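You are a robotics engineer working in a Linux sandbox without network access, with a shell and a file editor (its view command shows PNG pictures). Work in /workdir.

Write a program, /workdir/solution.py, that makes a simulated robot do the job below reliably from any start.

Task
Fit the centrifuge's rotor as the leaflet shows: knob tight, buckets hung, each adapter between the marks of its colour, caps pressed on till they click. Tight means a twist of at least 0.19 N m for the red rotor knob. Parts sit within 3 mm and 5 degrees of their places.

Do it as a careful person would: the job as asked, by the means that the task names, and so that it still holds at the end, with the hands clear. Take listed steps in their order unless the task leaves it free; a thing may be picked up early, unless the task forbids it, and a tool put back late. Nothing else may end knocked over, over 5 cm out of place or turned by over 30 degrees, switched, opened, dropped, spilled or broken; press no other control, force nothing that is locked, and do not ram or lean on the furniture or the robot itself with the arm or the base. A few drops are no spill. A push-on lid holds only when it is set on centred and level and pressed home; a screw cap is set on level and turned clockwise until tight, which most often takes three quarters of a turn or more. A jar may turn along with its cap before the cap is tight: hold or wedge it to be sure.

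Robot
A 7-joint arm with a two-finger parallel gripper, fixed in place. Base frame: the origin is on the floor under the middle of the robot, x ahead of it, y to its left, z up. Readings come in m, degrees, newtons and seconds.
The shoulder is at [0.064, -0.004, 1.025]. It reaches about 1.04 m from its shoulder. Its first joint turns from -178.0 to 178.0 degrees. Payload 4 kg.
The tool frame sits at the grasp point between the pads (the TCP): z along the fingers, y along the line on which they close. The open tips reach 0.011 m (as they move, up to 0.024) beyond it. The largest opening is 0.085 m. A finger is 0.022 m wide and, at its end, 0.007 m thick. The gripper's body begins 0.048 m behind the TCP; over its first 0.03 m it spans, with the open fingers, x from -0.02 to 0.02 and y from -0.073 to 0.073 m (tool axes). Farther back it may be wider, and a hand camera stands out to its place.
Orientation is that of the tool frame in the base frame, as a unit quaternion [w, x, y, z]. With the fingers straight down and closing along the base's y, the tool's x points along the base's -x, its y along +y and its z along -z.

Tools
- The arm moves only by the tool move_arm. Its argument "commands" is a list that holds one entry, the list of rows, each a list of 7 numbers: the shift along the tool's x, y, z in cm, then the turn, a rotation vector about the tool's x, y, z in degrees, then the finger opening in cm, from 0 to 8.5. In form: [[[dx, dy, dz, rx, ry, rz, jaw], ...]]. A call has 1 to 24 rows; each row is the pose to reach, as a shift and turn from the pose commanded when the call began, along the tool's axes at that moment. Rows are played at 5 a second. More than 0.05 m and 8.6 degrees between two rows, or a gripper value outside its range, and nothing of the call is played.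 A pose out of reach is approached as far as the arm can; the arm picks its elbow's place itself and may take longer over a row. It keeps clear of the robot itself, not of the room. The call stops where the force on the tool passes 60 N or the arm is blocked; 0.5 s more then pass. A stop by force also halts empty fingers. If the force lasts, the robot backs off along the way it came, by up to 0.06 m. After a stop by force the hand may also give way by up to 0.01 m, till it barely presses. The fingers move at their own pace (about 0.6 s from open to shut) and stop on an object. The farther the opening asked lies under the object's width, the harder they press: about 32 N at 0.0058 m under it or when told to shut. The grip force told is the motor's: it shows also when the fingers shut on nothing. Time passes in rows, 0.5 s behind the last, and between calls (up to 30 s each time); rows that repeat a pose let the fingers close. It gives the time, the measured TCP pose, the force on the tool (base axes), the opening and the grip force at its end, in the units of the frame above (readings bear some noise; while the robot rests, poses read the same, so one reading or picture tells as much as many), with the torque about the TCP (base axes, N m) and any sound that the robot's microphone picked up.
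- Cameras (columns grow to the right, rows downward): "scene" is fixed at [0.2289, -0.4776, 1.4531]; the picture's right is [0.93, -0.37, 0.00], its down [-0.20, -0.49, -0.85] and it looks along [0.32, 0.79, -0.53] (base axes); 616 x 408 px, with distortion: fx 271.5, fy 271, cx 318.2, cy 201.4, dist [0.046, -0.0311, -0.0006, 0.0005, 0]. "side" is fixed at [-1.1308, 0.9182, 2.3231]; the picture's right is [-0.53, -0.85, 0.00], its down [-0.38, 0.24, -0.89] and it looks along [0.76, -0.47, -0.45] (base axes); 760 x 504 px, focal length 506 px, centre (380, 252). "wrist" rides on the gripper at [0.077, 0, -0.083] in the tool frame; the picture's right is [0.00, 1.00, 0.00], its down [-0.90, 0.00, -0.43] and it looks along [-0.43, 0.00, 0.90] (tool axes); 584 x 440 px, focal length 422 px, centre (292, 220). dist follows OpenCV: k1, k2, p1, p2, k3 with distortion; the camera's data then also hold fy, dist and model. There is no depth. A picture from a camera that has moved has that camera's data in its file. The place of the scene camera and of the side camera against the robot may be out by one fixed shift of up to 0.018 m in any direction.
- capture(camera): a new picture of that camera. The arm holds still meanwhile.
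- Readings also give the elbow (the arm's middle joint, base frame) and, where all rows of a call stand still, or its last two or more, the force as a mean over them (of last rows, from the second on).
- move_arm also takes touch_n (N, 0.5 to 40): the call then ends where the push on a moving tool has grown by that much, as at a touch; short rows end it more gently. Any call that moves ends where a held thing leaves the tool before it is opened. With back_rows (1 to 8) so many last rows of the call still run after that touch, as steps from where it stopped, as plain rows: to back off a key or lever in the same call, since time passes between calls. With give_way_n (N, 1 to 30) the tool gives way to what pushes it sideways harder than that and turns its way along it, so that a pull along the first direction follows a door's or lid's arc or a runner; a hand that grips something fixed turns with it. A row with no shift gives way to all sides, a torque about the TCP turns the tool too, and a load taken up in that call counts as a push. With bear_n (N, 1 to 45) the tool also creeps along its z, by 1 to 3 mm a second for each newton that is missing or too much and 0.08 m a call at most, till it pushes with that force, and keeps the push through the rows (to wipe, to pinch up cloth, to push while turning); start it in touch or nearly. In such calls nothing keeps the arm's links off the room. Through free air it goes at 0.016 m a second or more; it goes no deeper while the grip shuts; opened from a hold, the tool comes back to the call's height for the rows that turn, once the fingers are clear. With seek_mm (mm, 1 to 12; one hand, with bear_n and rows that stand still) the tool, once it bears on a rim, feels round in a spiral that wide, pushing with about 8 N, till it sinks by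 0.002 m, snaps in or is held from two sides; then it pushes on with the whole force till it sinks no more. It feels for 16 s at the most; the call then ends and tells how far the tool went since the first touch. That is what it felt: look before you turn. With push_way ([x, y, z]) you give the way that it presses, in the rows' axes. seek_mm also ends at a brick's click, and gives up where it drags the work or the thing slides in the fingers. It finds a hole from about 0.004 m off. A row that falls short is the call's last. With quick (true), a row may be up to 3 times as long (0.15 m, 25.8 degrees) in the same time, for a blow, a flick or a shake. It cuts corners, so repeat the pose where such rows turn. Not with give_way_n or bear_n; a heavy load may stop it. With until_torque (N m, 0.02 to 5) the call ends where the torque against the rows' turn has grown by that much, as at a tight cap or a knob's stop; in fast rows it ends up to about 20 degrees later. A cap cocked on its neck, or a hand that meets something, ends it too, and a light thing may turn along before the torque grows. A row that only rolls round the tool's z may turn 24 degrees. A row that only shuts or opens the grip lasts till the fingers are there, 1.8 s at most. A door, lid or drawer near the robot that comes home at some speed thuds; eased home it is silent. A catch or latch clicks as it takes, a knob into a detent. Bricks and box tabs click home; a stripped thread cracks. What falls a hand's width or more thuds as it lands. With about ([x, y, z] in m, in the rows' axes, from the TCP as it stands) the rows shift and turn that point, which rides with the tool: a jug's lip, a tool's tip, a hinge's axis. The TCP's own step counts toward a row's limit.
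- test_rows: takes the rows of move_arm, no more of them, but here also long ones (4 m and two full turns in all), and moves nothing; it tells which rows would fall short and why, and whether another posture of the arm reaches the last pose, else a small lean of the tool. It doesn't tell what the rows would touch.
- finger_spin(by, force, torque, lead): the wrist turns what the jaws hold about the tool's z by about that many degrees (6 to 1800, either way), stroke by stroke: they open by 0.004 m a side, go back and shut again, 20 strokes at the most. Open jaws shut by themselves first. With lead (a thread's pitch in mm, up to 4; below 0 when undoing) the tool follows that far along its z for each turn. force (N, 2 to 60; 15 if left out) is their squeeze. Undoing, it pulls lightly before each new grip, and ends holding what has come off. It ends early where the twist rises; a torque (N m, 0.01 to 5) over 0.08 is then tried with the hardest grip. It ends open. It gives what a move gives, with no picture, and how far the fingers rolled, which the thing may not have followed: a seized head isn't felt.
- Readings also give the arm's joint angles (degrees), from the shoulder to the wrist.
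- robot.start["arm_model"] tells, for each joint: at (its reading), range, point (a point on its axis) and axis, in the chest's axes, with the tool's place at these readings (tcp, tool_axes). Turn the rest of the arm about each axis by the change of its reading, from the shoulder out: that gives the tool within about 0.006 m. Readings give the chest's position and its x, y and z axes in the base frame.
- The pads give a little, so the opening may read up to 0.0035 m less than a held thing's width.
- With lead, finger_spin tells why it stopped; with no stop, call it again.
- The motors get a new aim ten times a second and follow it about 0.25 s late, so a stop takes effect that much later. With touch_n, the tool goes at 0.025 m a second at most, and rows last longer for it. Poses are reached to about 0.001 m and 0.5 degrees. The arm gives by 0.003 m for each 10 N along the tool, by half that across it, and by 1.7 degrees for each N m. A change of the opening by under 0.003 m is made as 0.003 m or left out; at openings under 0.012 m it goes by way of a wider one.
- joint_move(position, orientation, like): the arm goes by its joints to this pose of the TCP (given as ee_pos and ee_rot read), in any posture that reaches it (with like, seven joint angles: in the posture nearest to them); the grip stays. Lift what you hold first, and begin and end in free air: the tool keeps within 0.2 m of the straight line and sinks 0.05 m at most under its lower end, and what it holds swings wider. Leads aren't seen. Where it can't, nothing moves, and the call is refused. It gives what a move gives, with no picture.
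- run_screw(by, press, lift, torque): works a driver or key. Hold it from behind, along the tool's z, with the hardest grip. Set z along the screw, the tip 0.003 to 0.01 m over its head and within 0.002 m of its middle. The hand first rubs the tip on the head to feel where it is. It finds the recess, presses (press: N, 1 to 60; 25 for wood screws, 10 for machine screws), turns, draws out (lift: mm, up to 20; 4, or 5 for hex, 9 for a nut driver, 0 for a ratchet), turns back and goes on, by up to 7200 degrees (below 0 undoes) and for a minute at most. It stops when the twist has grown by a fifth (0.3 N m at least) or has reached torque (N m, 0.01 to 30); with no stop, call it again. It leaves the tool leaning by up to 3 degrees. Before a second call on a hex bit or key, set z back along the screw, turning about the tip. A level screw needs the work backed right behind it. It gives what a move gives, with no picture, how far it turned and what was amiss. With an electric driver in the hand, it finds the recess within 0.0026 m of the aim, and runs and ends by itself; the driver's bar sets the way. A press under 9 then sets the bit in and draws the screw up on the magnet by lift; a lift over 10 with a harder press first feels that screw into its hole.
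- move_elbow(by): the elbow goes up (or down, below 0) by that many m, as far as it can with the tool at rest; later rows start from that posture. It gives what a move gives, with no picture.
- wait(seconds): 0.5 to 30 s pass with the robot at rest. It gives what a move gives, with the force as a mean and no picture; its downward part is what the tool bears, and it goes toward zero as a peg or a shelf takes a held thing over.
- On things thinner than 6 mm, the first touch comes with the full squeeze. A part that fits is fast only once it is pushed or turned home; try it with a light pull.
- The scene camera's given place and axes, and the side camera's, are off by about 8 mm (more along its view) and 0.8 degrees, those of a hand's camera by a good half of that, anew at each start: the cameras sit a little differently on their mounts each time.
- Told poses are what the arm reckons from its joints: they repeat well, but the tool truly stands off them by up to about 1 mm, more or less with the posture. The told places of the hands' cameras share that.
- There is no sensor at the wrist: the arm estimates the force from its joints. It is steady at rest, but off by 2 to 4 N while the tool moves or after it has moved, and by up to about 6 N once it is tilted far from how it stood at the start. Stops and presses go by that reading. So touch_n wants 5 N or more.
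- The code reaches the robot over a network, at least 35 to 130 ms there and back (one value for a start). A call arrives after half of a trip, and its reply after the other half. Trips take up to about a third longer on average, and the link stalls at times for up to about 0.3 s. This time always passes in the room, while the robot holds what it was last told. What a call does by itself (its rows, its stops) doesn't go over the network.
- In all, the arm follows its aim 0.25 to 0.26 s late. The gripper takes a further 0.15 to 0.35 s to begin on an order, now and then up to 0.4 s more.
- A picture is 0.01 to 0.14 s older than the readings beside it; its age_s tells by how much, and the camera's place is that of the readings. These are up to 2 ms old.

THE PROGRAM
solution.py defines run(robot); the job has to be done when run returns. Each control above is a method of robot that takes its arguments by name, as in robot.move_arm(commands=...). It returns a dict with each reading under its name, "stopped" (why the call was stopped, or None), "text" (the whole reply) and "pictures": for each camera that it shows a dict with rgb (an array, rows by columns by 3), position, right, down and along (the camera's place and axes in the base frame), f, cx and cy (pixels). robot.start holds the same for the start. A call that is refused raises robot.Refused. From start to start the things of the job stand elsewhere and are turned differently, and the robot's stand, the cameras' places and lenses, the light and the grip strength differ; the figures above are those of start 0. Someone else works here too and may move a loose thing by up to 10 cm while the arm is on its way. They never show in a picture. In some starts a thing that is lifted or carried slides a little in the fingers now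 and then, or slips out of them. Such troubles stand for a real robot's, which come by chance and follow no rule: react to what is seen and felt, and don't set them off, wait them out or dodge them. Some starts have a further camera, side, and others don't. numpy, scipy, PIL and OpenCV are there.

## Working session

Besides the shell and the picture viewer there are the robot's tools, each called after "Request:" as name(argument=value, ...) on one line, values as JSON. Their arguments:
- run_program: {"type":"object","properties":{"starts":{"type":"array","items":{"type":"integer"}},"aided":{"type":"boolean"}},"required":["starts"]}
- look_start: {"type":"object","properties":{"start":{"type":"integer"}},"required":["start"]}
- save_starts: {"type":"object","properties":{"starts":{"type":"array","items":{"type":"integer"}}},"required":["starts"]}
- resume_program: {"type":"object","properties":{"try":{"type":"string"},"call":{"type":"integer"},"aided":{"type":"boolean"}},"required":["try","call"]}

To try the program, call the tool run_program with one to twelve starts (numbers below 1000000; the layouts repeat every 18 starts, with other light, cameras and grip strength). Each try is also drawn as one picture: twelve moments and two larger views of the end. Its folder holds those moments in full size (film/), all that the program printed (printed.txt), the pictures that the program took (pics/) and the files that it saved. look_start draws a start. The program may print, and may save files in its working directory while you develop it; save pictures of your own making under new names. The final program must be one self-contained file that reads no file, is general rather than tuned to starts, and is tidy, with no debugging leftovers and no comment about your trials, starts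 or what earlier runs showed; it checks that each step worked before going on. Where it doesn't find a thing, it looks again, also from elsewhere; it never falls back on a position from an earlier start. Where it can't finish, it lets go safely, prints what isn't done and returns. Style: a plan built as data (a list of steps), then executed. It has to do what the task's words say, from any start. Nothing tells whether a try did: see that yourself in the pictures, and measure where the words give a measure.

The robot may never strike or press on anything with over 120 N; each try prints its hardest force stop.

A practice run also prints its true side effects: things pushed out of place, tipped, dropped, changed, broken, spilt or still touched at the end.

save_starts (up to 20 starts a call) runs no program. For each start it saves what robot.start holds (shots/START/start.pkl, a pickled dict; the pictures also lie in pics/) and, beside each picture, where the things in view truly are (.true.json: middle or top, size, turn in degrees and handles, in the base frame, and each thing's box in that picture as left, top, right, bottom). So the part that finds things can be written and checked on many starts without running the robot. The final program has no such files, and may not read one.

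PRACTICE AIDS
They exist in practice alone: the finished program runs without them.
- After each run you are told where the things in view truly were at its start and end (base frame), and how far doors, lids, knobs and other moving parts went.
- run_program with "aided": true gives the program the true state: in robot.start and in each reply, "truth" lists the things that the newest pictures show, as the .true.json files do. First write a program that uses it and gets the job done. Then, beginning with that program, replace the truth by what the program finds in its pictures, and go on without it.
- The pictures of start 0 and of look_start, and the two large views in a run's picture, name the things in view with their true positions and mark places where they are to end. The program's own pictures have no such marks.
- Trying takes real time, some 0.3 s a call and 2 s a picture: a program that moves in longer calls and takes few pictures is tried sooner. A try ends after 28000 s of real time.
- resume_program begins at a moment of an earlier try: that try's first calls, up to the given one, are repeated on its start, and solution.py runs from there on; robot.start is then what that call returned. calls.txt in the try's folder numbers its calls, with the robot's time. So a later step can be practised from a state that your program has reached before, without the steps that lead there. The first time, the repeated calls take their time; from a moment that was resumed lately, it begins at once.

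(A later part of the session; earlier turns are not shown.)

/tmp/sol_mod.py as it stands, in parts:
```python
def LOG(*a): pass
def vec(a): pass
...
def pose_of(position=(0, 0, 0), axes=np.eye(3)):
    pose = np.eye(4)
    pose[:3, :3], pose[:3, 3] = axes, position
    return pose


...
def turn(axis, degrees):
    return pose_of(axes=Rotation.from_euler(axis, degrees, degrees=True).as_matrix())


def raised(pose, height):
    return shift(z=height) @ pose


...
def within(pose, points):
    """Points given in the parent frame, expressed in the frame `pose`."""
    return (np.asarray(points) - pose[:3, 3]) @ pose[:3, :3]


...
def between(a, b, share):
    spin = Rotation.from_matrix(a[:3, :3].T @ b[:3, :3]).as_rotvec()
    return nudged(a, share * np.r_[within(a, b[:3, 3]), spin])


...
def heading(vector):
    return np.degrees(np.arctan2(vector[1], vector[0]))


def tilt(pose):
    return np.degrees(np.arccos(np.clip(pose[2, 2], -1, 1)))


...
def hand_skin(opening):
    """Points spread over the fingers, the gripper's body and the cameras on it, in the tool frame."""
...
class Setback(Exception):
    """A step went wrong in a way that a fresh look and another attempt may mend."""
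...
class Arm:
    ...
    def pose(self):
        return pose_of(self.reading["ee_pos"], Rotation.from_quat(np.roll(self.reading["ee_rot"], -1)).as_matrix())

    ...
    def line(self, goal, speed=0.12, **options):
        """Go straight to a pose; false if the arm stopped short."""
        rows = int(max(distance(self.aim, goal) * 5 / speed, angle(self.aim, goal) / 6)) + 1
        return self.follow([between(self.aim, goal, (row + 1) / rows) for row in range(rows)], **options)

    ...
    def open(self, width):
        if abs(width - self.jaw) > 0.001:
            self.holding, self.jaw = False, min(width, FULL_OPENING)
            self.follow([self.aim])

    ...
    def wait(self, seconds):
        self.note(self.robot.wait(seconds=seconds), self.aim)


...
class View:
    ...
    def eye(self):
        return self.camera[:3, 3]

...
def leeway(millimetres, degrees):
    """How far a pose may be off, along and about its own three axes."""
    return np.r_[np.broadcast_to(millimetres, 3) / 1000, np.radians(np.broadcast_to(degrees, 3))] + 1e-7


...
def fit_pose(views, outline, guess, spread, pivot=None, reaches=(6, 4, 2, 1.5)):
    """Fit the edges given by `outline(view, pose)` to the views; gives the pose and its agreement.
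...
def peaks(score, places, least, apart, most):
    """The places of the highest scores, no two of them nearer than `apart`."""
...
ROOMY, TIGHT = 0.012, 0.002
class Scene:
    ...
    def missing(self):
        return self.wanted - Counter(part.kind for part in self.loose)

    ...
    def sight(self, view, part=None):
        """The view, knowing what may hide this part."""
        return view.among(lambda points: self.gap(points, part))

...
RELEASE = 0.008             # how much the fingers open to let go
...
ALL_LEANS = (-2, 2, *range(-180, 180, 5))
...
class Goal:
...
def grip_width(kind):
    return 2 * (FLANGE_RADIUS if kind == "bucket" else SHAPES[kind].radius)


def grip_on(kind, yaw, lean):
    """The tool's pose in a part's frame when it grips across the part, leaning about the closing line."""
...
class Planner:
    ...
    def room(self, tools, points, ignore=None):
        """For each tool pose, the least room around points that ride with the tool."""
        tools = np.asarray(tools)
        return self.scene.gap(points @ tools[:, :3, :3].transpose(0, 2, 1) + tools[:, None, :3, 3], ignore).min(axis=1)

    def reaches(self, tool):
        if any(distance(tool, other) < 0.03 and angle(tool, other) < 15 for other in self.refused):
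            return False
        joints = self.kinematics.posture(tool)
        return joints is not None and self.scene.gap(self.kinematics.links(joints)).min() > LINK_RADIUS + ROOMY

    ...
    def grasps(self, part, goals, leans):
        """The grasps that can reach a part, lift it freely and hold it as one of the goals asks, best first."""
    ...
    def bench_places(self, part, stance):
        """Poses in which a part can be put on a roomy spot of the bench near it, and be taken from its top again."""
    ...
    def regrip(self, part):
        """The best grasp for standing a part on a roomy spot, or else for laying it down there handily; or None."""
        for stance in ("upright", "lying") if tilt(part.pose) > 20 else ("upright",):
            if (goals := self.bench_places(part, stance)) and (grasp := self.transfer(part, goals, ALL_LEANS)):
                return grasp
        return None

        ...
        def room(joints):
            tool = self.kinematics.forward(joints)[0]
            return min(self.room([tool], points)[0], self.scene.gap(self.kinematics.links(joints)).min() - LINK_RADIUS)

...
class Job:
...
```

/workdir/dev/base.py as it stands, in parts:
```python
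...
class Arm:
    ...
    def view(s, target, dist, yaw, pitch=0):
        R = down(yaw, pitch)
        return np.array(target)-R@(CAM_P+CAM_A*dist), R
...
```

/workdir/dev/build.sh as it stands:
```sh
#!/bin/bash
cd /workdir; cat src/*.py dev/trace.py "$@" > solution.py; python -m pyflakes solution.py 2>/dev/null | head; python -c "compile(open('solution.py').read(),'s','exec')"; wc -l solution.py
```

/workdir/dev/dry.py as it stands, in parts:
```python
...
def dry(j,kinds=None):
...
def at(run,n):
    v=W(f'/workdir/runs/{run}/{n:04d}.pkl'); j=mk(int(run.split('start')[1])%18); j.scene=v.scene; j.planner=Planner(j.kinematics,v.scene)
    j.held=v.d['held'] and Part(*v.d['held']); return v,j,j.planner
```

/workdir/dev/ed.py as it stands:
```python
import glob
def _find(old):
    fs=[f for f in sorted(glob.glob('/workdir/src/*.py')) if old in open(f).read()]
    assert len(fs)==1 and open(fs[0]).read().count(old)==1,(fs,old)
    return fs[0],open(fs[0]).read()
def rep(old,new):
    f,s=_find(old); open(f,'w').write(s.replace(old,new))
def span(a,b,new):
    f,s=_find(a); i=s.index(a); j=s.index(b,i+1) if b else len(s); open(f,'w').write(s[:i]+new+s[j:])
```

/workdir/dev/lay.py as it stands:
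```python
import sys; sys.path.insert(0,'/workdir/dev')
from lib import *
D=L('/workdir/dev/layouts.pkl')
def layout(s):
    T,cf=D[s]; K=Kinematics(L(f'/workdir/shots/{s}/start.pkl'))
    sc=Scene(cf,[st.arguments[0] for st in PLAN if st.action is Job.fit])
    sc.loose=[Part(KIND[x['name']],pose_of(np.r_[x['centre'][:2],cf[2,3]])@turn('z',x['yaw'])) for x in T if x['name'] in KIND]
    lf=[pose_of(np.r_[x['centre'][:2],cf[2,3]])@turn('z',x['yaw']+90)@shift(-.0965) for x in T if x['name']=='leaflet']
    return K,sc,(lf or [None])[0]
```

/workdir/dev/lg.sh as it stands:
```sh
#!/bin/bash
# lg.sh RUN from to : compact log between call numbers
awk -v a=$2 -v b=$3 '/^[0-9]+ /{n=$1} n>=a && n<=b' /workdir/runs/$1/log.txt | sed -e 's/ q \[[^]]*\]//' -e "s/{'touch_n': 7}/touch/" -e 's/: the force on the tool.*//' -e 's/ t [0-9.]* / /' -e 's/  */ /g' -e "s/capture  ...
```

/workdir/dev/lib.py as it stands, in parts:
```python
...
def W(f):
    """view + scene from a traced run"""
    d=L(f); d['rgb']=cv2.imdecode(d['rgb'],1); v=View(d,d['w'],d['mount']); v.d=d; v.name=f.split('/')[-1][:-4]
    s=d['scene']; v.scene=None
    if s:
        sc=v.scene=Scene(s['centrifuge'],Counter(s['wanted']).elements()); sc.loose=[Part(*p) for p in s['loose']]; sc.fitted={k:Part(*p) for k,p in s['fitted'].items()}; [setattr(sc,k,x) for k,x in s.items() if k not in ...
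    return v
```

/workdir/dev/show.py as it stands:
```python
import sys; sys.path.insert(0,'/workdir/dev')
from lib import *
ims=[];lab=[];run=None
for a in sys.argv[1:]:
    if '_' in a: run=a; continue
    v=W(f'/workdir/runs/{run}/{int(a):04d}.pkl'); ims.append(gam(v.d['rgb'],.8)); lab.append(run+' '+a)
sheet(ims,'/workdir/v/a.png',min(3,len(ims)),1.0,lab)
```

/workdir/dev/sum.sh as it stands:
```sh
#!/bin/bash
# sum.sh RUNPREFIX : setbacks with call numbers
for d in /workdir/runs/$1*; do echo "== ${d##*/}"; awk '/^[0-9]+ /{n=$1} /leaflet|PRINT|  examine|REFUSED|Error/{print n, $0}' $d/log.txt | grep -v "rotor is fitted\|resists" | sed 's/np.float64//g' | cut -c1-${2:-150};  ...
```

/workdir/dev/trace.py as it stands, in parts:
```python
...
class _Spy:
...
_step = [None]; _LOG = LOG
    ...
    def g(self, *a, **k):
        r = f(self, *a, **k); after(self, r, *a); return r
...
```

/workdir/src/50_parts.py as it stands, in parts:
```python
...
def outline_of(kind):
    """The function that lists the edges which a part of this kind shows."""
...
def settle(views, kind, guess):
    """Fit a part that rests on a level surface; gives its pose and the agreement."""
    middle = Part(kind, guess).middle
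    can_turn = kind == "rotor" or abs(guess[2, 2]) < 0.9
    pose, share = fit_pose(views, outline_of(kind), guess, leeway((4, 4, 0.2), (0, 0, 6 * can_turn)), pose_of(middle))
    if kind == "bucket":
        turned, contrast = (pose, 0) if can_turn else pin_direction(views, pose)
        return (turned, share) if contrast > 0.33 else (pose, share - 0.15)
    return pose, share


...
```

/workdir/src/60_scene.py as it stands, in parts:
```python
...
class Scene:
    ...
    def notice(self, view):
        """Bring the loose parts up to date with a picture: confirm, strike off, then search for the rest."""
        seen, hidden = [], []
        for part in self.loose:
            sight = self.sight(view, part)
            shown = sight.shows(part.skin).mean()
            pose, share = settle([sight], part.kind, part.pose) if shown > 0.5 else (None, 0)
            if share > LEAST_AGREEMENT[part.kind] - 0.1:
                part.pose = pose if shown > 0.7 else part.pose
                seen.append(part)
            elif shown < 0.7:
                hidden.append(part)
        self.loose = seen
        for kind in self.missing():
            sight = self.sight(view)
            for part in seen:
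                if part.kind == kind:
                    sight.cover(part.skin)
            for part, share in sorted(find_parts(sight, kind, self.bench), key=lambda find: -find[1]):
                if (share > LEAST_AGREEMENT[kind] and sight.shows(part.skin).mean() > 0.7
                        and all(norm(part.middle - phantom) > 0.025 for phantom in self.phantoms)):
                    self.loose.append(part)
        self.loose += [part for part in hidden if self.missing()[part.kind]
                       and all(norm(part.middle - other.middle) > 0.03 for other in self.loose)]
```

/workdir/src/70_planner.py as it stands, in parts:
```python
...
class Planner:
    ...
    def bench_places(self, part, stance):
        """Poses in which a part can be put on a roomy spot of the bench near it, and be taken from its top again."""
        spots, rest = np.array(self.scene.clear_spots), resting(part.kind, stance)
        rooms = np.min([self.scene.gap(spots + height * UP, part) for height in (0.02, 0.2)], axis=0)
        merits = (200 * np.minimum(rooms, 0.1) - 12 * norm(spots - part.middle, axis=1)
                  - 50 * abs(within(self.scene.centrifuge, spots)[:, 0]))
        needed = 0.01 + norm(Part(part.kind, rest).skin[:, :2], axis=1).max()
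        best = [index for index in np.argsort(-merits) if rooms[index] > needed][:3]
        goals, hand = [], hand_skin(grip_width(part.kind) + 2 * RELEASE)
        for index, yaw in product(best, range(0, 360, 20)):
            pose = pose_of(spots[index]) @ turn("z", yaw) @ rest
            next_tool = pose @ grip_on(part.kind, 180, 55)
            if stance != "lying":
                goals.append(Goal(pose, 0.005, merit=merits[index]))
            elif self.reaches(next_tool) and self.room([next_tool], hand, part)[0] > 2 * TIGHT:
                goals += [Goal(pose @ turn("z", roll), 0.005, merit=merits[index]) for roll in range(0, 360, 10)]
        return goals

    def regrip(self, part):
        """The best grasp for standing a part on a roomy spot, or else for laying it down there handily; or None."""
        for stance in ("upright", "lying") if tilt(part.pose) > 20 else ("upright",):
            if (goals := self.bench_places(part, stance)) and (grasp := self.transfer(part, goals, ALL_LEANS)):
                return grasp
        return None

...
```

Request:
resume_program(try="019_start23", call=264, aided=true)

```text
start 23: the program ran to its end; ended at 1059 s after 174 calls; force stops 0; side effects: none; picture: runs/020_start23/film.png
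truly, at the start (base frame, m): rotor middle [0.229, 0.437, 0.755], turned 35.0 degrees; rotor bucket middle [0.472, 0.044, 0.778], turned -57.0 degrees; rotor bucket middle [0.536, -0.026, 0.778], turned -50.0 degrees; blue tube adapter middle [0.373, 0.643, 0.783], turned 55.0 degrees; rotor bucket middle [0.548, 0.141, 0.778], turned -61.0 degrees; yellow tube adapter middle [0.275, 0.679, 0.783], turned -46.0 degrees; rotor bucket middle [0.605, 0.061, 0.778], turned -18.0 degrees; blue tube adapter middle [0.161, 0.614, 0.783], turned -76.0 degrees; red rotor knob middle [0.095, 0.535, 0.75], turned -74.0 degrees; green bucket cap middle [0.685, 0.252, 0.753], turned 34.0 degrees; green bucket cap middle [0.69, 0.124, 0.753], turned -40.0 degrees; green bucket cap middle [0.622, -0.059, 0.753], turned -42.0 degrees; green bucket cap middle [0.766, 0.035, 0.753], turned -46.0 degrees; swing-out centrifuge lid middle [0.587, 0.429, 1.038], turned to 115.0 degrees (shut 0.0, open 115.0)
truly, at the end (base frame, m): rotor middle [0.444, 0.308, 0.847], turned -51.0 degrees; rotor bucket middle [0.396, 0.349, 0.865], turned -25.0 degrees; rotor bucket middle [0.666, 0.103, 0.776], turned -23.0 degrees; blue tube adapter middle [0.373, 0.643, 0.783], turned 55.0 degrees; rotor bucket middle [0.492, 0.347, 0.828], turned -140.0 degrees; yellow tube adapter middle [0.275, 0.679, 0.783], turned -46.0 degrees; rotor bucket middle [0.396, 0.268, 0.828], turned -140.0 degrees; blue tube adapter middle [0.161, 0.614, 0.783], turned -76.0 degrees; red rotor knob middle [0.444, 0.308, 0.872], turned -114.0 degrees; green bucket cap middle [0.685, 0.252, 0.753], turned 34.0 degrees; green bucket cap middle [0.711, 0.142, 0.753], turned -39.0 degrees; green bucket cap middle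 [0.622, -0.059, 0.753], turned -42.0 degrees; green bucket cap middle [0.766, 0.035, 0.753], turned -46.0 degrees; swing-out centrifuge lid middle [0.587, 0.429, 1.038], turned to 115.0 degrees (shut 0.0, open 115.0)
truly, parts that move: swing-out centrifuge lid turns from 0 (shut) to 115 (open) degrees: 115 at the start, 115 to 115 on the way, 115 at the end
hang bucket 4: things have moved around the bucket
hang bucket 4: things have moved around the bucket
hang bucket 4: things have moved around the bucket
hang bucket 4: things have moved around the bucket
The rotor is fitted.
calls 174 cpu 67
```

```bash
cd /workdir && cat > dev/monkey.py <<'E'


# ---- development only: lets parts fall, to practise picking them up again
_take = Job.take; _dropped = set(); _rng = [None]
def _take2(self, grasp):
    _take(self, grasp)
    r = _rng[0] = _rng[0] or np.random.default_rng(int(abs(self.mount[0, 3]) * 1e9))
    if _step[0] in _dropped: return
    _dropped.add(_step[0])
    if r.random() > (0.8 if self.held.kind == "knob" else 0.4): return
    arm = self.arm; lean = r.uniform(10, 30) if self.held.kind == "rotor" else r.uniform(35, 75)
    pts = np.vstack([hand_skin(0.085), self.held.skin])
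    for _ in range(60):
        pivot = pose_of(arm.aim[:3, 3]) @ turn("z", r.uniform(0, 360))
        goal = raised(pivot @ turn("y", lean) @ inv(pivot) @ arm.aim, -r.uniform(0.0, 0.08))
        way = [between(arm.aim, goal, s) for s in np.linspace(0, 1, 8)]
        if self.planner.room(way, pts).min() > 0.01 and all(map(self.planner.reaches, way)): break
    else: return
    self.way_out = arm.aim; arm.line(goal); arm.open(0.085); arm.wait(1.0)
    raise Setback("DROP")
Job.take = _take2
_print = print
def print(*a):
    LOG("PRINT", *a)
    if "Not done" in a[0] or "fitted." in a[0]: _bi.print(a[0][:60])
E
dev/build.sh dev/monkey.py
```

```text
1778 solution.py
```

Request:
run_program(starts=[31,32,33,34], aided=true)

```text
start 31: the program ran to its end; ended at 532 s after 258 calls; force stops 0; side effects: none; picture: runs/021_start31/film.png
truly, at the start (base frame, m): rotor middle [0.31, 0.435, 0.755], turned -50.0 degrees; rotor bucket middle [0.503, 0.092, 0.778], turned -51.0 degrees; yellow tube adapter middle [0.429, 0.521, 0.783], turned -47.0 degrees; rotor bucket middle [0.569, -0.012, 0.778], turned -37.0 degrees; blue tube adapter middle [0.369, 0.551, 0.783], turned 168.0 degrees; rotor bucket middle [0.576, 0.157, 0.778], turned -21.0 degrees; yellow tube adapter middle [0.296, 0.678, 0.783], turned -48.0 degrees; rotor bucket middle [0.64, 0.064, 0.778], turned -28.0 degrees; blue tube adapter middle [0.197, 0.554, 0.783], turned 80.0 degrees; red rotor knob middle [0.111, 0.496, 0.75], turned -14.0 degrees; green bucket cap middle [0.728, 0.218, 0.753], turned 166.0 degrees; green bucket cap middle [0.763, 0.09, 0.753], turned -46.0 degrees; green bucket cap middle [0.63, -0.066, 0.753], turned -34.0 degrees; green bucket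 cap middle [0.834, 0.047, 0.753], turned -28.0 degrees; swing-out centrifuge lid middle [0.632, 0.43, 1.038], turned to 115.0 degrees (shut 0.0, open 115.0)
truly, at the end (base frame, m): 
truly, parts that move: swing-out centrifuge lid turns from 0 (shut) to 115 (open) degrees: 115 at the start, 115 to 115 on the way, 115 at the end
Not done: set the knob on the stud; tighten the knob; hang b
calls 258 cpu 163

start 32: the program crashed; ended at 932 s after 367 calls; force stops 0; side effects: spin bucket3 was dropped, not set down; spin bucket1 was dropped, not set down; picture: runs/021_start32/film.png
truly, at the start (base frame, m): rotor middle [0.27, 0.321, 0.755], turned 2.0 degrees; rotor bucket middle [0.542, -0.016, 0.778], turned -56.0 degrees; yellow tube adapter middle [0.455, 0.443, 0.783], turned -46.0 degrees; rotor bucket middle [0.61, -0.06, 0.778], turned -31.0 degrees; blue tube adapter middle [0.395, 0.418, 0.783], turned -180.0 degrees; rotor bucket middle [0.63, 0.06, 0.778], turned -40.0 degrees; yellow tube adapter middle [0.27, 0.523, 0.783], turned -42.0 degrees; rotor bucket middle [0.696, -0.005, 0.778], turned -58.0 degrees; blue tube adapter middle [0.335, 0.464, 0.783], turned -45.0 degrees; red rotor knob middle [0.224, 0.485, 0.75], turned -74.0 degrees; green bucket cap middle [0.741, 0.262, 0.753], turned -34.0 degrees; green bucket cap middle [0.777, 0.056, 0.753], turned -13.0 degrees; green bucket cap middle [0.699, -0.151, 0.753], turned -69.0 degrees; green bucket cap middle [0.83, -0.052, 0.753], turned -61.0 degrees; swing-out centrifuge lid middle [0.639, 0.348, 1.038], turned to 115.0 degrees (shut 0.0, open 115.0)
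truly, at the end (base frame, m): rotor middle [0.505, 0.217, 0.847], turned -45.0 degrees; yellow tube adapter middle [0.455, 0.443, 0.783], turned -46.0 degrees; rotor bucket middle [0.846, 0.085, 0.764], turned -29.0 degrees; blue tube adapter middle [0.395, 0.418, 0.783], turned -180.0 degrees; yellow tube adapter middle [0.27, 0.523, 0.783], turned -42.0 degrees; rotor bucket middle [0.749, 0.179, 0.764], turned 176.0 degrees; blue tube adapter middle [0.335, 0.464, 0.783], turned -45.0 degrees; green bucket cap middle [0.741, 0.262, 0.753], turned -34.0 degrees; green bucket cap middle [0.858, 0.158, 0.753], turned -6.0 degrees; green bucket cap middle [0.699, -0.151, 0.753], turned -69.0 degrees; green bucket cap middle [1.007, -0.153, 0.753], turned 111.0 degrees; rotor run book middle [0.997, 0.236, 0.746], turned -24.0 degrees; swing-out centrifuge lid middle [0.639, 0.348, 1.038], turned to 115.0 degrees (shut 0.0, open 115.0)
truly, parts that move: swing-out centrifuge lid turns from 0 (shut) to 115 (open) degrees: 115 at the start, 115 to 115 on the way, 115 at the end
calls 367 cpu 125
Traceback (most recent call last):
  File "solution.py", line 1751, in run
    try: _run(spy)
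         ~~~~^^^^^
  File "solution.py", line 1694, in run
    while left and carry_out(job, left[0]):
                   ~~~~~~~~~^^^^^^^^^^^^^^
  File "solution.py", line 1683, in carry_out
    if step.action(job, *step.arguments):
       ~~~~~~~~~~~^^^^^^^^^^^^^^^^^^^^^^
  File "solution.py", line 1560, in fit
    self.free_up(parts)
    ~~~~~~~~~~~~^^^^^^^
  File "solution.py", line 1507, in free_up
    self.take(grasp)
    ~~~~~~~~~^^^^^^^
  File "solution.py", line 1759, in _take2
    _take(self, grasp)
    ~~~~~^^^^^^^^^^^^^
  File "solution.py", line 1409, in take
    self.come_down(grasp)
    ~~~~~~~~~~~~~~^^^^^^^
  File "solution.py", line 1402, in come_down
    watch()
    ~~~~~^^
  File "solution.py", line 1390, in watch
    self.scene.notice(self.look())
    ~~~~~~~~~~~~~~~~~^^^^^^^^^^^^^
  File "solution.py", line 1742, in g
    r = f(self, *a, **k); after(self, r, *a); return r
  File "solution.py", line 967, in notice
    for part, share in sorted(find_parts(sight, kind, self.bench), key=lambda find: -find[1]):
                       ~~~~~~^^^^^^^^^^^^^^^^^^^^^^^^^^^^^^^^^^^^^^^^^^^^^^^^^^^^^^^^^^^^^^^^
  File "solution.py", line 904, in find_parts
    for guesses in groups:
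                   ^^^^^^
  File "solution.py", line 881, in bucket_guesses
    light, valid, places = plan_view(view, white, view.on_level(view.centre, level + top), reach, 0.001)
                           ~~~~~~~~~^^^^^^^^^^^^^^^^^^^^^^^^^^^^^^^^^^^^^^^^^^^^^^^^^^^^^^^^^^^^^^^^^^^^
  File "solution.py", line 519, in plan_view
    return sample(image, pixels), np.float32(sample(view.free, pixels, cv2.INTER_NEAREST)), places
           ~~~~~~^^^^^^^^^^^^^^^
  File "solution.py", line 407, in sample
    grid = np.float32(pixels).reshape(-1, pixels.shape[-2], 2)
ValueError: cannot reshape array of size 0 into shape (0,2)

start 33: the program crashed; ended at 206 s after 102 calls; force stops 0; side effects: none; picture: runs/021_start33/film.png
truly, at the start (base frame, m): rotor middle [0.206, 0.467, 0.755], turned -51.0 degrees; rotor bucket middle [0.515, 0.118, 0.778], turned -44.0 degrees; rotor bucket middle [0.55, 0.028, 0.778], turned -41.0 degrees; blue tube adapter middle [0.303, 0.59, 0.783], turned -66.0 degrees; rotor bucket middle [0.57, 0.187, 0.778], turned -33.0 degrees; yellow tube adapter middle [0.264, 0.699, 0.783], turned -18.0 degrees; rotor bucket middle [0.637, 0.112, 0.778], turned -42.0 degrees; blue tube adapter middle [0.133, 0.621, 0.783], turned -64.0 degrees; red rotor knob middle [0.043, 0.53, 0.75], turned -61.0 degrees; green bucket cap middle [0.689, 0.341, 0.753], turned -59.0 degrees; green bucket cap middle [0.716, 0.189, 0.753], turned -14.0 degrees; green bucket cap middle [0.66, -0.024, 0.753], turned 175.0 degrees; green bucket cap middle [0.723, 0.069, 0.753], turned -13.0 degrees; swing-out centrifuge lid middle [0.554, 0.479, 1.038], turned to 115.0 degrees (shut 0.0, open 115.0)
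truly, at the end (base frame, m): rotor middle [0.426, 0.342, 0.847], turned -43.0 degrees; rotor bucket middle [0.515, 0.118, 0.778], turned -44.0 degrees; rotor bucket middle [0.55, 0.028, 0.778], turned -41.0 degrees; blue tube adapter middle [0.303, 0.59, 0.783], turned -66.0 degrees; rotor bucket middle [0.57, 0.187, 0.778], turned -33.0 degrees; yellow tube adapter middle [0.264, 0.699, 0.783], turned -18.0 degrees; rotor bucket middle [0.637, 0.112, 0.778], turned -42.0 degrees; blue tube adapter middle [0.133, 0.621, 0.783], turned -64.0 degrees; red rotor knob middle [0.203, 0.467, 0.755], turned -10.0 degrees; green bucket cap middle [0.689, 0.341, 0.753], turned -59.0 degrees; green bucket cap middle [0.716, 0.189, 0.753], turned -14.0 degrees; green bucket cap middle [0.66, -0.024, 0.753], turned 175.0 degrees; green bucket cap middle [0.723, 0.069, 0.753], turned -13.0 degrees; leaflet middle [0.397, 0.865, 0.873], turned -62.0 degrees; swing-out centrifuge lid middle [0.554, 0.479, 1.038], turned to 115.0 degrees (shut 0.0, open 115.0)
truly, parts that move: swing-out centrifuge lid turns from 0 (shut) to 115 (open) degrees: 115 at the start, 115 to 115 on the way, 115 at the end
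calls 102 cpu 36
Traceback (most recent call last):
  File "solution.py", line 1751, in run
    try: _run(spy)
         ~~~~^^^^^
  File "solution.py", line 1694, in run
    while left and carry_out(job, left[0]):
                   ~~~~~~~~~^^^^^^^^^^^^^^
  File "solution.py", line 1683, in carry_out
    if step.action(job, *step.arguments):
       ~~~~~~~~~~~^^^^^^^^^^^^^^^^^^^^^^
  File "solution.py", line 1560, in fit
    self.free_up(parts)
    ~~~~~~~~~~~~^^^^^^^
  File "solution.py", line 1507, in free_up
    self.take(grasp)
    ~~~~~~~~~^^^^^^^
  File "solution.py", line 1759, in _take2
    _take(self, grasp)
    ~~~~~^^^^^^^^^^^^^
  File "solution.py", line 1409, in take
    self.come_down(grasp)
    ~~~~~~~~~~~~~~^^^^^^^
  File "solution.py", line 1402, in come_down
    watch()
    ~~~~~^^
  File "solution.py", line 1390, in watch
    self.scene.notice(self.look())
    ~~~~~~~~~~~~~~~~~^^^^^^^^^^^^^
  File "solution.py", line 1742, in g
    r = f(self, *a, **k); after(self, r, *a); return r
  File "solution.py", line 967, in notice
    for part, share in sorted(find_parts(sight, kind, self.bench), key=lambda find: -find[1]):
                       ~~~~~~^^^^^^^^^^^^^^^^^^^^^^^^^^^^^^^^^^^^^^^^^^^^^^^^^^^^^^^^^^^^^^^^
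  File "solution.py", line 904, in find_parts
    for guesses in groups:
                   ^^^^^^
  File "solution.py", line 881, in bucket_guesses
    light, valid, places = plan_view(view, white, view.on_level(view.centre, level + top), reach, 0.001)
                           ~~~~~~~~~^^^^^^^^^^^^^^^^^^^^^^^^^^^^^^^^^^^^^^^^^^^^^^^^^^^^^^^^^^^^^^^^^^^^
  File "solution.py", line 519, in plan_view
    return sample(image, pixels), np.float32(sample(view.free, pixels, cv2.INTER_NEAREST)), places
           ~~~~~~^^^^^^^^^^^^^^^
  File "solution.py", line 407, in sample
    grid = np.float32(pixels).reshape(-1, pixels.shape[-2], 2)
ValueError: cannot reshape array of size 0 into shape (0,2)

start 34: the program ran to its end; ended at 574 s after 261 calls; force stops 0; side effects: none; picture: runs/021_start34/film.png
truly, at the start (base frame, m): rotor middle [0.353, 0.356, 0.755], turned -143.0 degrees; rotor bucket middle [0.576, -0.024, 0.778], turned -54.0 degrees; rotor bucket middle [0.659, -0.058, 0.778], turned -43.0 degrees; blue tube adapter middle [0.453, 0.547, 0.783], turned -31.0 degrees; rotor bucket middle [0.643, 0.039, 0.778], turned -58.0 degrees; yellow tube adapter middle [0.348, 0.591, 0.783], turned 85.0 degrees; rotor bucket middle [0.754, 0.004, 0.778], turned -51.0 degrees; blue tube adapter middle [0.284, 0.464, 0.783], turned -35.0 degrees; red rotor knob middle [0.2, 0.506, 0.75], turned -17.0 degrees; green bucket cap middle [0.783, 0.153, 0.753], turned -34.0 degrees; green bucket cap middle [0.887, 0.129, 0.753], turned -84.0 degrees; green bucket cap middle [0.7, -0.122, 0.753], turned -54.0 degrees; green bucket cap middle [0.873, -0.043, 0.753], turned 2.0 degrees
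truly, at the end (base frame, m): 
truly, parts that move: swing-out centrifuge lid turns from 0 (shut) to 115 (open) degrees: 115 at the start, 115 to 115 on the way, 115 at the end
Not done: set the knob on the stud; tighten the knob; hang b
calls 261 cpu 166
```

```bash
cd /workdir && cat > dev/l2.sh <<'E'
#!/bin/bash
# l2.sh RUN from to kindprefix : compact log, only one kind of loose part
/workdir/dev/lg.sh $1 $2 $3 900 | python3 -c "
import sys,re
k='$4'; out=''
for l in sys.stdin:
    l=l.rstrip().replace('np.float64','')
    if l.startswith(' loose'): out+=' loose '+' '.join(re.findall(k+r'\([^)]*\)',l))+l[l.index(' missing')+8:].replace(' {}','')
    elif l.startswith(' share') or l.startswith(' held'): out+=l
    elif 'inspect' in l: pass
    elif re.match(r'\d+ (move_arm|joint_move)',l) and not re.search('stopped|thud|left',l): out+=' w'+l.split(' w ')[1].strip()[2:5]
    else: out+='\n'+l[:150]
print(out)"
E
chmod +x dev/l2.sh; dev/l2.sh 021_start31 60 140 kno; dev/l2.sh 021_start33 62 102 kno;  dev/l2.sh 021_start34 62 120 kno
```

```text
60 cap share 1.0 held rotor in cf [-47.9 225.9 172. -0.1 0. -94.6] in hand [ 0.6 -0. 25.6] [-0. 0.2] w035
62 cap share 0.99 held rotor in cf [ -0.8 -0.4 171.6 -0.4 -0. -90.2] in hand [ 0.6 -0.1 25.6] [-0.1 0.2] w035
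64 cap share 1.0 held rotor in cf [ -1.2 -0.2 138.9 -0.4 -0.1 -90.2] in hand [ 0.7 -0.1 25.6] [-0.1 0.1] w035
66 move_arm touch [0.4917, 0.3057, 0.8734] F [-1.9, -0.9, -1.6] M -0.06 w 0.0352 stopped in row 11
67 cap share 0.86 held rotor in cf [ 0. 0.1 93. -0.2 -0. -90. ] in hand [ 0.7 -0.1 25.4] [-0.2 0.3] w043 w043 w043 w085
72 cap w085
74 cap
STEP set the knob on the stud
 grasp knob [-162. 393. 10.] merit 12.0 lean 0 twist 4 open 0.048 away [0. 0. 0.17] w085 w048
77 cap loose kno(-162,393) w048
79 cap loose kno(-162,393) w048
81 cap loose kno(-161,393) w032 w032 w032 w032
86 cap share 0.88 held knob in cf [-54.3 303.5 172.5 1.6 -0.7 -41. ] in hand [ 1. -0.1 16.6] [-1.8 0.1] w032
88 move_arm [0.2513, 0.4983, 0.8985] F [-1.6, -2.3, -2.8] M 0.31 w 0.0851 thud
89 wait {'seconds': 1.0} [0.2513, 0.4982, 0.8985] F [-1.5, -2.3, -2.8] M 0.31 w 0.0851
PRINT set the knob on the stud: DROP w084 w085
92 cap loose kno(-108,312) w084
94 cap w085
96 cap
 examine knob [((0.35), -34), ((0.97), 93), ((0.28), -51), ((0.36), -37)]
STEP set the knob on the stud
 grasp knob [-110. 312. 10.] None
 grasp knob [-110. 312. 10.] None w084 w0
99 cap loose kno(-109,312 t180) w0
101 cap loose kno(-109,311 t180) w0
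103 cap loose kno(-109,311 t180)
104 move_arm touch [0.2044, 0.4689, 0.784] F [-0.4, -1.6, 0.4] M 0.03 w 0.0 stopped in row 2 w0 w0 w0 w0 w0 w085
111 cap loose kno(-84,273 t180)
STEP set the knob on the stud
 grasp knob [-84. 273. 10.] None
 grasp knob [-84. 273. 10.] None w085 w0
114 cap loose kno(-83,273 t180) w0
116 cap loose kno(-83,273 t180) w0
118 cap loose kno(-83,273 t180)
119 move_arm touch [0.2485, 0.4566, 0.7839] F [0.2, -2.0, 1.8] M 0.07 w 0.0 stopped in row 2 w0 w0 w0 w0 w0 w085
126 cap loose kno(-50,243 t180)
STEP set the knob on the stud
 grasp knob [-50. 243. 11.] None
 grasp knob [-50. 243. 11.] None w085 w0
129 cap loose kno(-50,243 t180) w0
131 cap loose kno(-50,243 t180) w0
133 cap loose kno(-50,243 t180)
134 move_arm touch [0.2943, 0.4564, 0.7835] F [-0.4, -2.5, 0.0] M 0.0 w 0.0 stopped in row 2 w0 w0 w0 w0 w0 w085
 w031
63 cap share 0.89 held knob in cf [-28.2 328.2 172.6 1.3 -1. -46.8] in hand [ 0.8 -0.3 16.5] [-1.7 -0.3] w031
65 move_arm [0.1679, 0.5451, 0.9208] F [0.8, 0.5, -1.3] M 0.03 w 0.0851 thud
66 wait {'seconds': 1.0} [0.1679, 0.5451, 0.9208] F [0.8, 0.6, -1.4] M 0.02 w 0.0851
PRINT set the knob on the stud: DROP w085 w085
69 cap loose kno(92,422 t90) w085 w085
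72 cap w085 w085
75 cap
 examine knob [((0.5), 0), ((0.41), -13), ((0.91), 81), ((0.6), 29)]
STEP set the knob on the stud
 grasp knob [ 92. 423. 16.] None
 grasp knob [ 92. 423. 16.] merit 11.5 lean 0 twist 48 open 0.048 away [-0. 0. 0.17] w085 w048
78 cap loose kno(91,422 t90) w048
80 cap loose kno(91,422 t90) w048
82 cap loose kno(91,422 t90) w031 w031 w031 w031
87 cap share 0.89 held knob in cf [ 85. 426.2 190. 15.8 84.2 -7.7] in hand [-3.5 -0.3 12.7] [57.3 0.1] w031
89 cap share 0.84 held knob in cf [-67.5 239.2 172.4 -26.1 87.5 26.1] in hand [-3.6 -0.3 12.8] [57.3 0.1] w031
91 cap share 0.9 held knob in cf [-67.6 239.6 25.9 -26. 87. 26. ] in hand [-3.4 -0.3 12.5] [57.3 0.1]
92 move_arm touch [0.208, 0.4705, 0.7712] F [-0.3, 0.3, 0.6] M 0.26 w 0.0315 stopped in row 4
93 cap share 0.95 held knob in cf [-66.6 239.7 18.3 -26.2 87.2 26. ] in hand [-3.2 -0.2 12.2] [57.3 0.1] w040 w040
STEP set the knob on the stud
 grasp knob [-59. 245. 16.] merit 8.4 lean 30 twist 7 open 0.048 away [-0. 0. 0.17] w040 w047
98 cap loose kno(-58,244 t89) w047
100 cap loose kno(-60,247 t90) w047
102 cap
Traceback (most recent call last):
 File "solution.py", line 1751, in run
 try: _run(spy)
 ~~~~^^^^^
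 File "solution.py", line 1694, in run
 while left and carry_out(job, left[0]):
 ~~~~~~~~~^^^^^^^^^^^^^^
 File "solution.py", line 1683, in carry_out
 if step.action(job, *step.arguments):
 ~~~~~~~~~~~^^^^^^^^^^^^^^^^^^^^^^
 File "solution.py", line 1560, in fit
 self.free_up(parts)
 ~~~~~~~~~~~~^^^^^^^
 File "solution.py", line 1507, in free_up
 self.take(grasp)
 ~~~~~~~~~^^^^^^^
 File "solution.py", line 1759, in _take2
 _take(self, grasp)
 ~~~~~^^^^^^^^^^^^^
 File "solution.py", line 1409, in take
 self.come_down(grasp)
 ~~~~~~~~~~~~~~^^^^^^^
 File "solution.py", line 1402, in come_down
 watch()
 ~~~~~^^
 File "solution.py", line 1390, in watch
 self.scene.notice(self.look())
 ~~~~~~~~~~~~~~~~~^^^^^^^^^^^^^
 File "solution.py", line 1742, in g
 r = f(self, *a, **k); after(self, r, *a); return r
 File "solution.py", line 967, in notice
 for part, share in sorted(find_parts(sight, kind, self.bench), key=lambda find: -find[1]):
 ~~~~~~^^^^^^^^^^^^^^^^^^^^^^^^^^^^^^^^^^^^^^^^^^^^^^^^^^^^^^^^^^^^^^^^
 File "solution.py", line 904, in find_parts
 for guesses in groups:
 ^^^^^^
 File "solution.py", line 881, in bucket_guesses
 light, valid, places = plan_view(view, white, view.on_level(view.centre, level + top), reach, 0.001)
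 ~~~~~~~~~^^^^^^^^^^^^^^^^^^^^^^^^^^^^^^^^^^^^^^^^^^^^^^^^^^^^^^^^^^^^^^^^^^^^
 File "solution.py", line 519, in plan_view
 return sample(image, pixels), np.float32(sample(view.free, pixels, cv2.INTER_NEAREST)), places
 ~~~~~~^^^^^^^^^^^^^^^
 File "solution.py", line 407, in sample
 grid = np.float32(pixels).reshape(-1, pixels.shape[-2], 2)
ValueError: cannot reshape array of size 0 into shape (0,2)

 w035
63 cap share 1.0 held rotor in cf [ 6.5 215.7 172.2 0.1 0. -8.2] in hand [ 0. -0.1 25.1] [ 0. -0.] w035
65 cap share 1.0 held rotor in cf [ -0.2 0.4 171.5 0.1 0. -90.1] in hand [ 0. -0.1 25. ] [ 0. -0.1] w035
67 cap share 1.0 held rotor in cf [ -0. 0.2 139. 0.1 -0. -90. ] in hand [ 0.1 -0.1 25. ] [-0. -0.1]
68 move_arm touch [0.5546, 0.2382, 0.8727] F [-1.4, -0.3, -3.2] M 0.15 w 0.0353 stopped in row 11
69 cap share 0.87 held rotor in cf [ 0.5 -0.2 92.8 0.1 0.1 -90.1] in hand [ 0.1 -0.1 24.9] [ 0. -0.1] w043 w043 w043 w085
74 cap w085
76 cap
STEP set the knob on the stud
 grasp knob [-95. 435. 10.] merit 11.9 lean 0 twist 25 open 0.048 away [0. 0. 0.17] w085 w048
79 cap loose kno(-94,434) w048
81 cap loose kno(-94,434) w048
83 cap loose kno(-94,434) w032 w032 w032 w032
88 cap share 0.88 held knob in cf [ -5.3 467.7 173. 0.8 -0.2 -40.4] in hand [ 1. -0.1 16.2] [-0.8 -0.1] w032
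90 move_arm [0.246, 0.5887, 0.9096] F [-2.1, 0.7, -0.7] M -0.13 w 0.0851 thud
91 wait {'seconds': 1.0} [0.246, 0.5887, 0.9096] F [-2.3, 0.8, -0.6] M -0.15 w 0.0851
PRINT set the knob on the stud: DROP w085 w085
94 cap loose kno(8,293) w085
96 cap w085 w085
99 cap
 examine knob [((0.43), -13), ((0.98), 84), ((0.31), -41), ((0.31), -44)]
STEP set the knob on the stud
 grasp knob [ 8. 294. 10.] None
 grasp knob [ 8. 294. 10.] None w085 w0
102 cap loose kno(7,293 t180) w0
104 cap loose kno(7,293 t180) w0
106 cap loose kno(7,293 t180)
107 move_arm touch [0.3697, 0.4667, 0.784] F [-0.2, -1.4, 1.2] M 0.0 w 0.0 stopped in row 2 w0 w0 w0 w0 w0 w084
114 cap loose kno(23,249 t180)
STEP set the knob on the stud
 grasp knob [ 23. 250. 10.] None
 grasp knob [ 23. 250. 10.] None w084 w0
117 cap loose kno(23,249 t180) w0
119 cap loose kno(23,249 t180) w0
```

```bash
cd /workdir && python dev/show.py 021_start33 72 82 93 98 100 102; cat > /tmp/a.py <<'E'
import sys; sys.path.insert(0,'/workdir/dev')
from dry import *
for n in (72,82,93,98,100,102): print(n,[t for t in W(f'runs/021_start33/{n:04d}.pkl').d['truth'] if 'knob' in t['name']])
for run,n in (('021_start31',111),('021_start34',114)):
    v,j,P=at(run,n); p=[p for p in j.scene.loose if p.kind=='knob'][0]; sc=j.scene
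    G=P.bench_places(p,'lying'); print([(*(within(sc.centrifuge,g.pose[:3,3])[:2]*1000).round().tolist(),round(heading((inv(sc.centrifuge)@g.pose)[:3,2]))) for g in G[::36]])
    gs=list(islice(P.grasps(p,G,ALL_LEANS),60)); print([(round(g.merit),round(180-tilt(g.tool)),round(g.tool[2,0],1).item()) for g in gs[::4]])
E
OMP_NUM_THREADS=1 python /tmp/a.py
```

```text
72 [{'name': 'red rotor knob', 'centre': [0.18, 0.698, 0.756], 'size': [0.032, 0.032, 0.02], 'yaw': -58.0, 'tilt': 90, 'foot_top_z': [0.739, 0.773]}]
82 [{'name': 'red rotor knob', 'centre': [0.18, 0.698, 0.756], 'size': [0.032, 0.032, 0.02], 'yaw': -58.0, 'tilt': 90, 'foot_top_z': [0.739, 0.773]}]
93 [{'name': 'red rotor knob', 'centre': [0.207, 0.466, 0.756], 'size': [0.032, 0.032, 0.02], 'yaw': -10.0, 'tilt': 89, 'foot_top_z': [0.739, 0.773]}]
98 [{'name': 'red rotor knob', 'centre': [0.203, 0.467, 0.755], 'size': [0.032, 0.032, 0.02], 'yaw': -10.0, 'tilt': 90, 'foot_top_z': [0.736, 0.775]}]
100 [{'name': 'red rotor knob', 'centre': [0.203, 0.467, 0.755], 'size': [0.032, 0.032, 0.02], 'yaw': -10.0, 'tilt': 90, 'foot_top_z': [0.736, 0.775]}]
102 [{'name': 'red rotor knob', 'centre': [0.203, 0.467, 0.755], 'size': [0.032, 0.032, 0.02], 'yaw': -10.0, 'tilt': 90, 'foot_top_z': [0.736, 0.775]}]
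[(-57.0, 207.0, 59), (-47.0, 207.0, 119), (-44.0, 209.0, 139), (-43.0, 212.0, 159), (-42.0, 216.0, 179), (13.0, 329.0, -141), (-26.0, 304.0, -141)]
[(8, 30, -0.5), (8, 30, -0.5), (6, 30, -0.5), (5, 50, 0.8), (5, 50, 0.8), (5, 35, -0.6), (5, 40, -0.6), (4, 30, -0.5), (4, 35, -0.6), (4, 60, 0.9), (4, 30, -0.5), (4, 30, -0.5), (4, 30, -0.5), (3, 35, -0.6), (3, 30, -0.5)]
[(26.0, 251.0, 99), (34.0, 258.0, 159), (36.0, 209.0, 99), (44.0, 216.0, 159), (-86.0, 221.0, -1), (-85.0, 218.0, 19), (-84.0, 215.0, 39), (-81.0, 213.0, 59), (-71.0, 212.0, 119), (-68.0, 215.0, 139), (-66.0, 218.0, 159)]
[(7, 30, -0.5), (4, 30, -0.5), (4, 40, -0.6), (3, 30, -0.5), (2, 35, -0.6), (2, 35, -0.6), (0, 30, -0.5), (0, 40, -0.6), (-1, 30, -0.5), (-1, 30, -0.5), (-2, 35, -0.6), (-2, 35, -0.6), (-3, 40, -0.6), (-5, 30, -0.5), (-6, 35, -0.6)]
```

View /workdir/v/a.png

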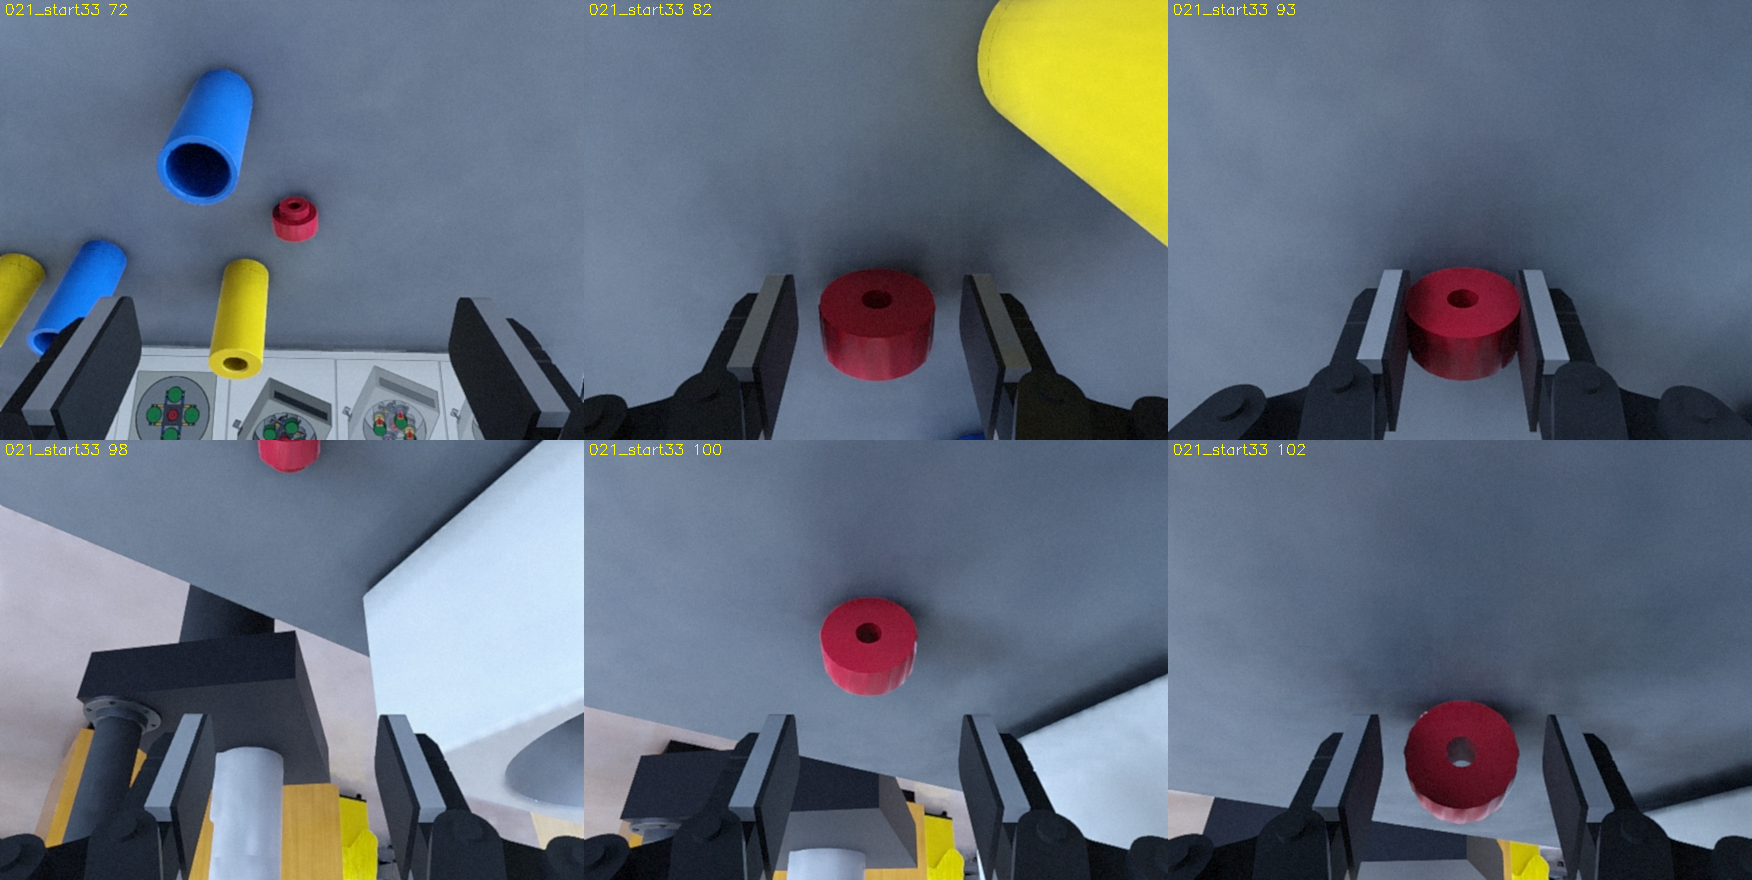

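```bash
cd /workdir && cat > /tmp/e.py <<'E'
import sys; sys.path.insert(0,'/workdir/dev')
from ed import *
span("        best = [index for index in np.argsort(-merits)","    def regrip(",'''        goals, hand = [], hand_skin(grip_width(part.kind) + 2 * RELEASE)
        for rank, spot in enumerate(peaks(np.where(rooms > needed, merits, np.nan), spots, -100, 0.04, 4)):
            for yaw in range(0, 360, 20):
                pose = pose_of(spot) @ turn("z", yaw) @ rest
                if stance != "lying":
                    goals.append(Goal(pose, 0.005, merit=-rank))
                    continue
                next_tool = pose @ grip_on(part.kind, 180, 55)
                handy = self.reaches(next_tool) and self.room([next_tool], hand, part)[0] > 2 * TIGHT
                if handy or tilt(part.pose) > 135:
                    goals += [Goal(pose @ turn("z", roll), 0.005, merit=10 * handy - rank) for roll in range(0, 360, 10)]
        return goals

''')
rep('''    pose, share = fit_pose(views, outline_of(kind), guess, leeway((4, 4, 0.2), (0, 0, 6 * can_turn)), pose_of(middle))
''','''    pose, share = fit_pose(views, outline_of(kind), guess, leeway((4, 4, 0.8), (0, 0, 6 * can_turn)), pose_of(middle))
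    pose = raised(pose, (guess - pose)[2, 3])
''')
rep("        for kind in self.missing():\n","        for kind in self.missing() if view.eye[2] > self.bench + 0.15 and view.camera[2, 2] < -0.7 else ():\n")
E
python /tmp/e.py; cat > /tmp/a.py <<'E'
import sys; sys.path.insert(0,'/workdir/dev')
from dry import *
v,j,P=at('021_start33',102); p=[p for p in j.scene.loose if p.kind=='knob'][0]; r=settle([j.scene.sight(v,p)],'knob',p.pose); print(r[1],vec(inv(p.pose)@r[0]))
for run,n in (('021_start31',111),('021_start34',114),('021_start31',99),('021_start34',102)):
    v,j,P=at(run,n); t=time.time(); print(dry(j,['knob']),time.time()-t)
E
OMP_NUM_THREADS=1 python /tmp/a.py; dev/sum.sh 021_start32
```

```text
0.8095238095238095 [ 0.    0.23 -0.69 -0.77 -0.    0.  ]
['REGRIP(kn 8/30 lying)', 'REGRIP(kn 10/10 lying)', 'REGRIP(kn 3/30 upright)', 'kn12/0'] 4.011345148086548
['REGRIP(kn 6/35 lying)', 'REGRIP(kn 12/0 lying)', 'REGRIP(kn 8/30 upright)', 'kn12/0[-8>0]'] 3.509535312652588
['REGRIP(kn 7/30 lying)', 'REGRIP(kn 10/10 lying)', 'REGRIP(kn 3/30 upright)', 'kn12/0'] 3.638254404067993
['DRAG(12/0 [ 2. -5.])', 'REGRIP(kn 6/35 lying)', 'REGRIP(kn 12/0 lying)', 'REGRIP(kn 8/30 upright)', 'kn12/0[-8>0]'] 12.066706418991089
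== 021_start32
20    leaflet 9.29393
41 PRINT set the rotor on the spindle: DROP
48    examine rotor [((0.97), 203), ((0.12), -182), ((0.07), -208), ((0.07), -207)]
49 49 REFUSED joint_move it found no way there; nothing moved {'position': [0.015035938815527478, 0.40817346730664034, 0.937559576010811], 'orientatio
54 54 REFUSED joint_move it found no way there; nothing moved {'position': [-0.011853623322335971, 0.3514698015447218, 0.937559576010811], 'orientatio
56    examine bucket [((-0.08), -143), ((-0.11), -57), ((0.02), -39), ((-0.04), -82)]
153 PRINT hang bucket 1: DROP
160    examine bucket [((-0.06), -145), ((0.2), -30), ((0.42), 18), ((0.48), 24)]
164    examine cap [((0.97), 111), ((0.72), 59), ((0.21), -58), ((0.21), -56)]
205 PRINT hang bucket 2: DROP
213    examine bucket [((0.13), -124), ((0.26), -24), ((0.51), 21), ((0.29), -14)]
266 PRINT hang bucket 3: DROP
273    examine bucket [((0.15), -121), ((0.32), -20), ((0.61), 31), ((0.5), 23)]
277    examine cap [((0.92), 85), ((0.66), 42), ((0.17), -67), ((0.17), -65)]
295 PRINT hang bucket 3: things have moved around the bucket
302    examine bucket [((-0.06), -136), ((0.21), -32), ((0.48), 21), ((0.49), 21)]
309    examine bucket [((-0.08), -139), ((0.1), -54), ((-0.01), -81), ((0.01), -39)]
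327 PRINT hang bucket 3: things have moved around the bucket
338    examine bucket [((-0.07), -137), ((-0.08), -52), ((0.05), -38), ((0.0), -79)]
345    examine bucket [((0.13), -116), ((0.14), -18), ((0.69), 49), ((0.57), 37)]
349    examine bucket [((0.16), -121), ((0.11), -26), ((0.6), 28), ((0.6), 34)]
367 ValueError: cannot reshape array of size 0 into shape (0,2)
```

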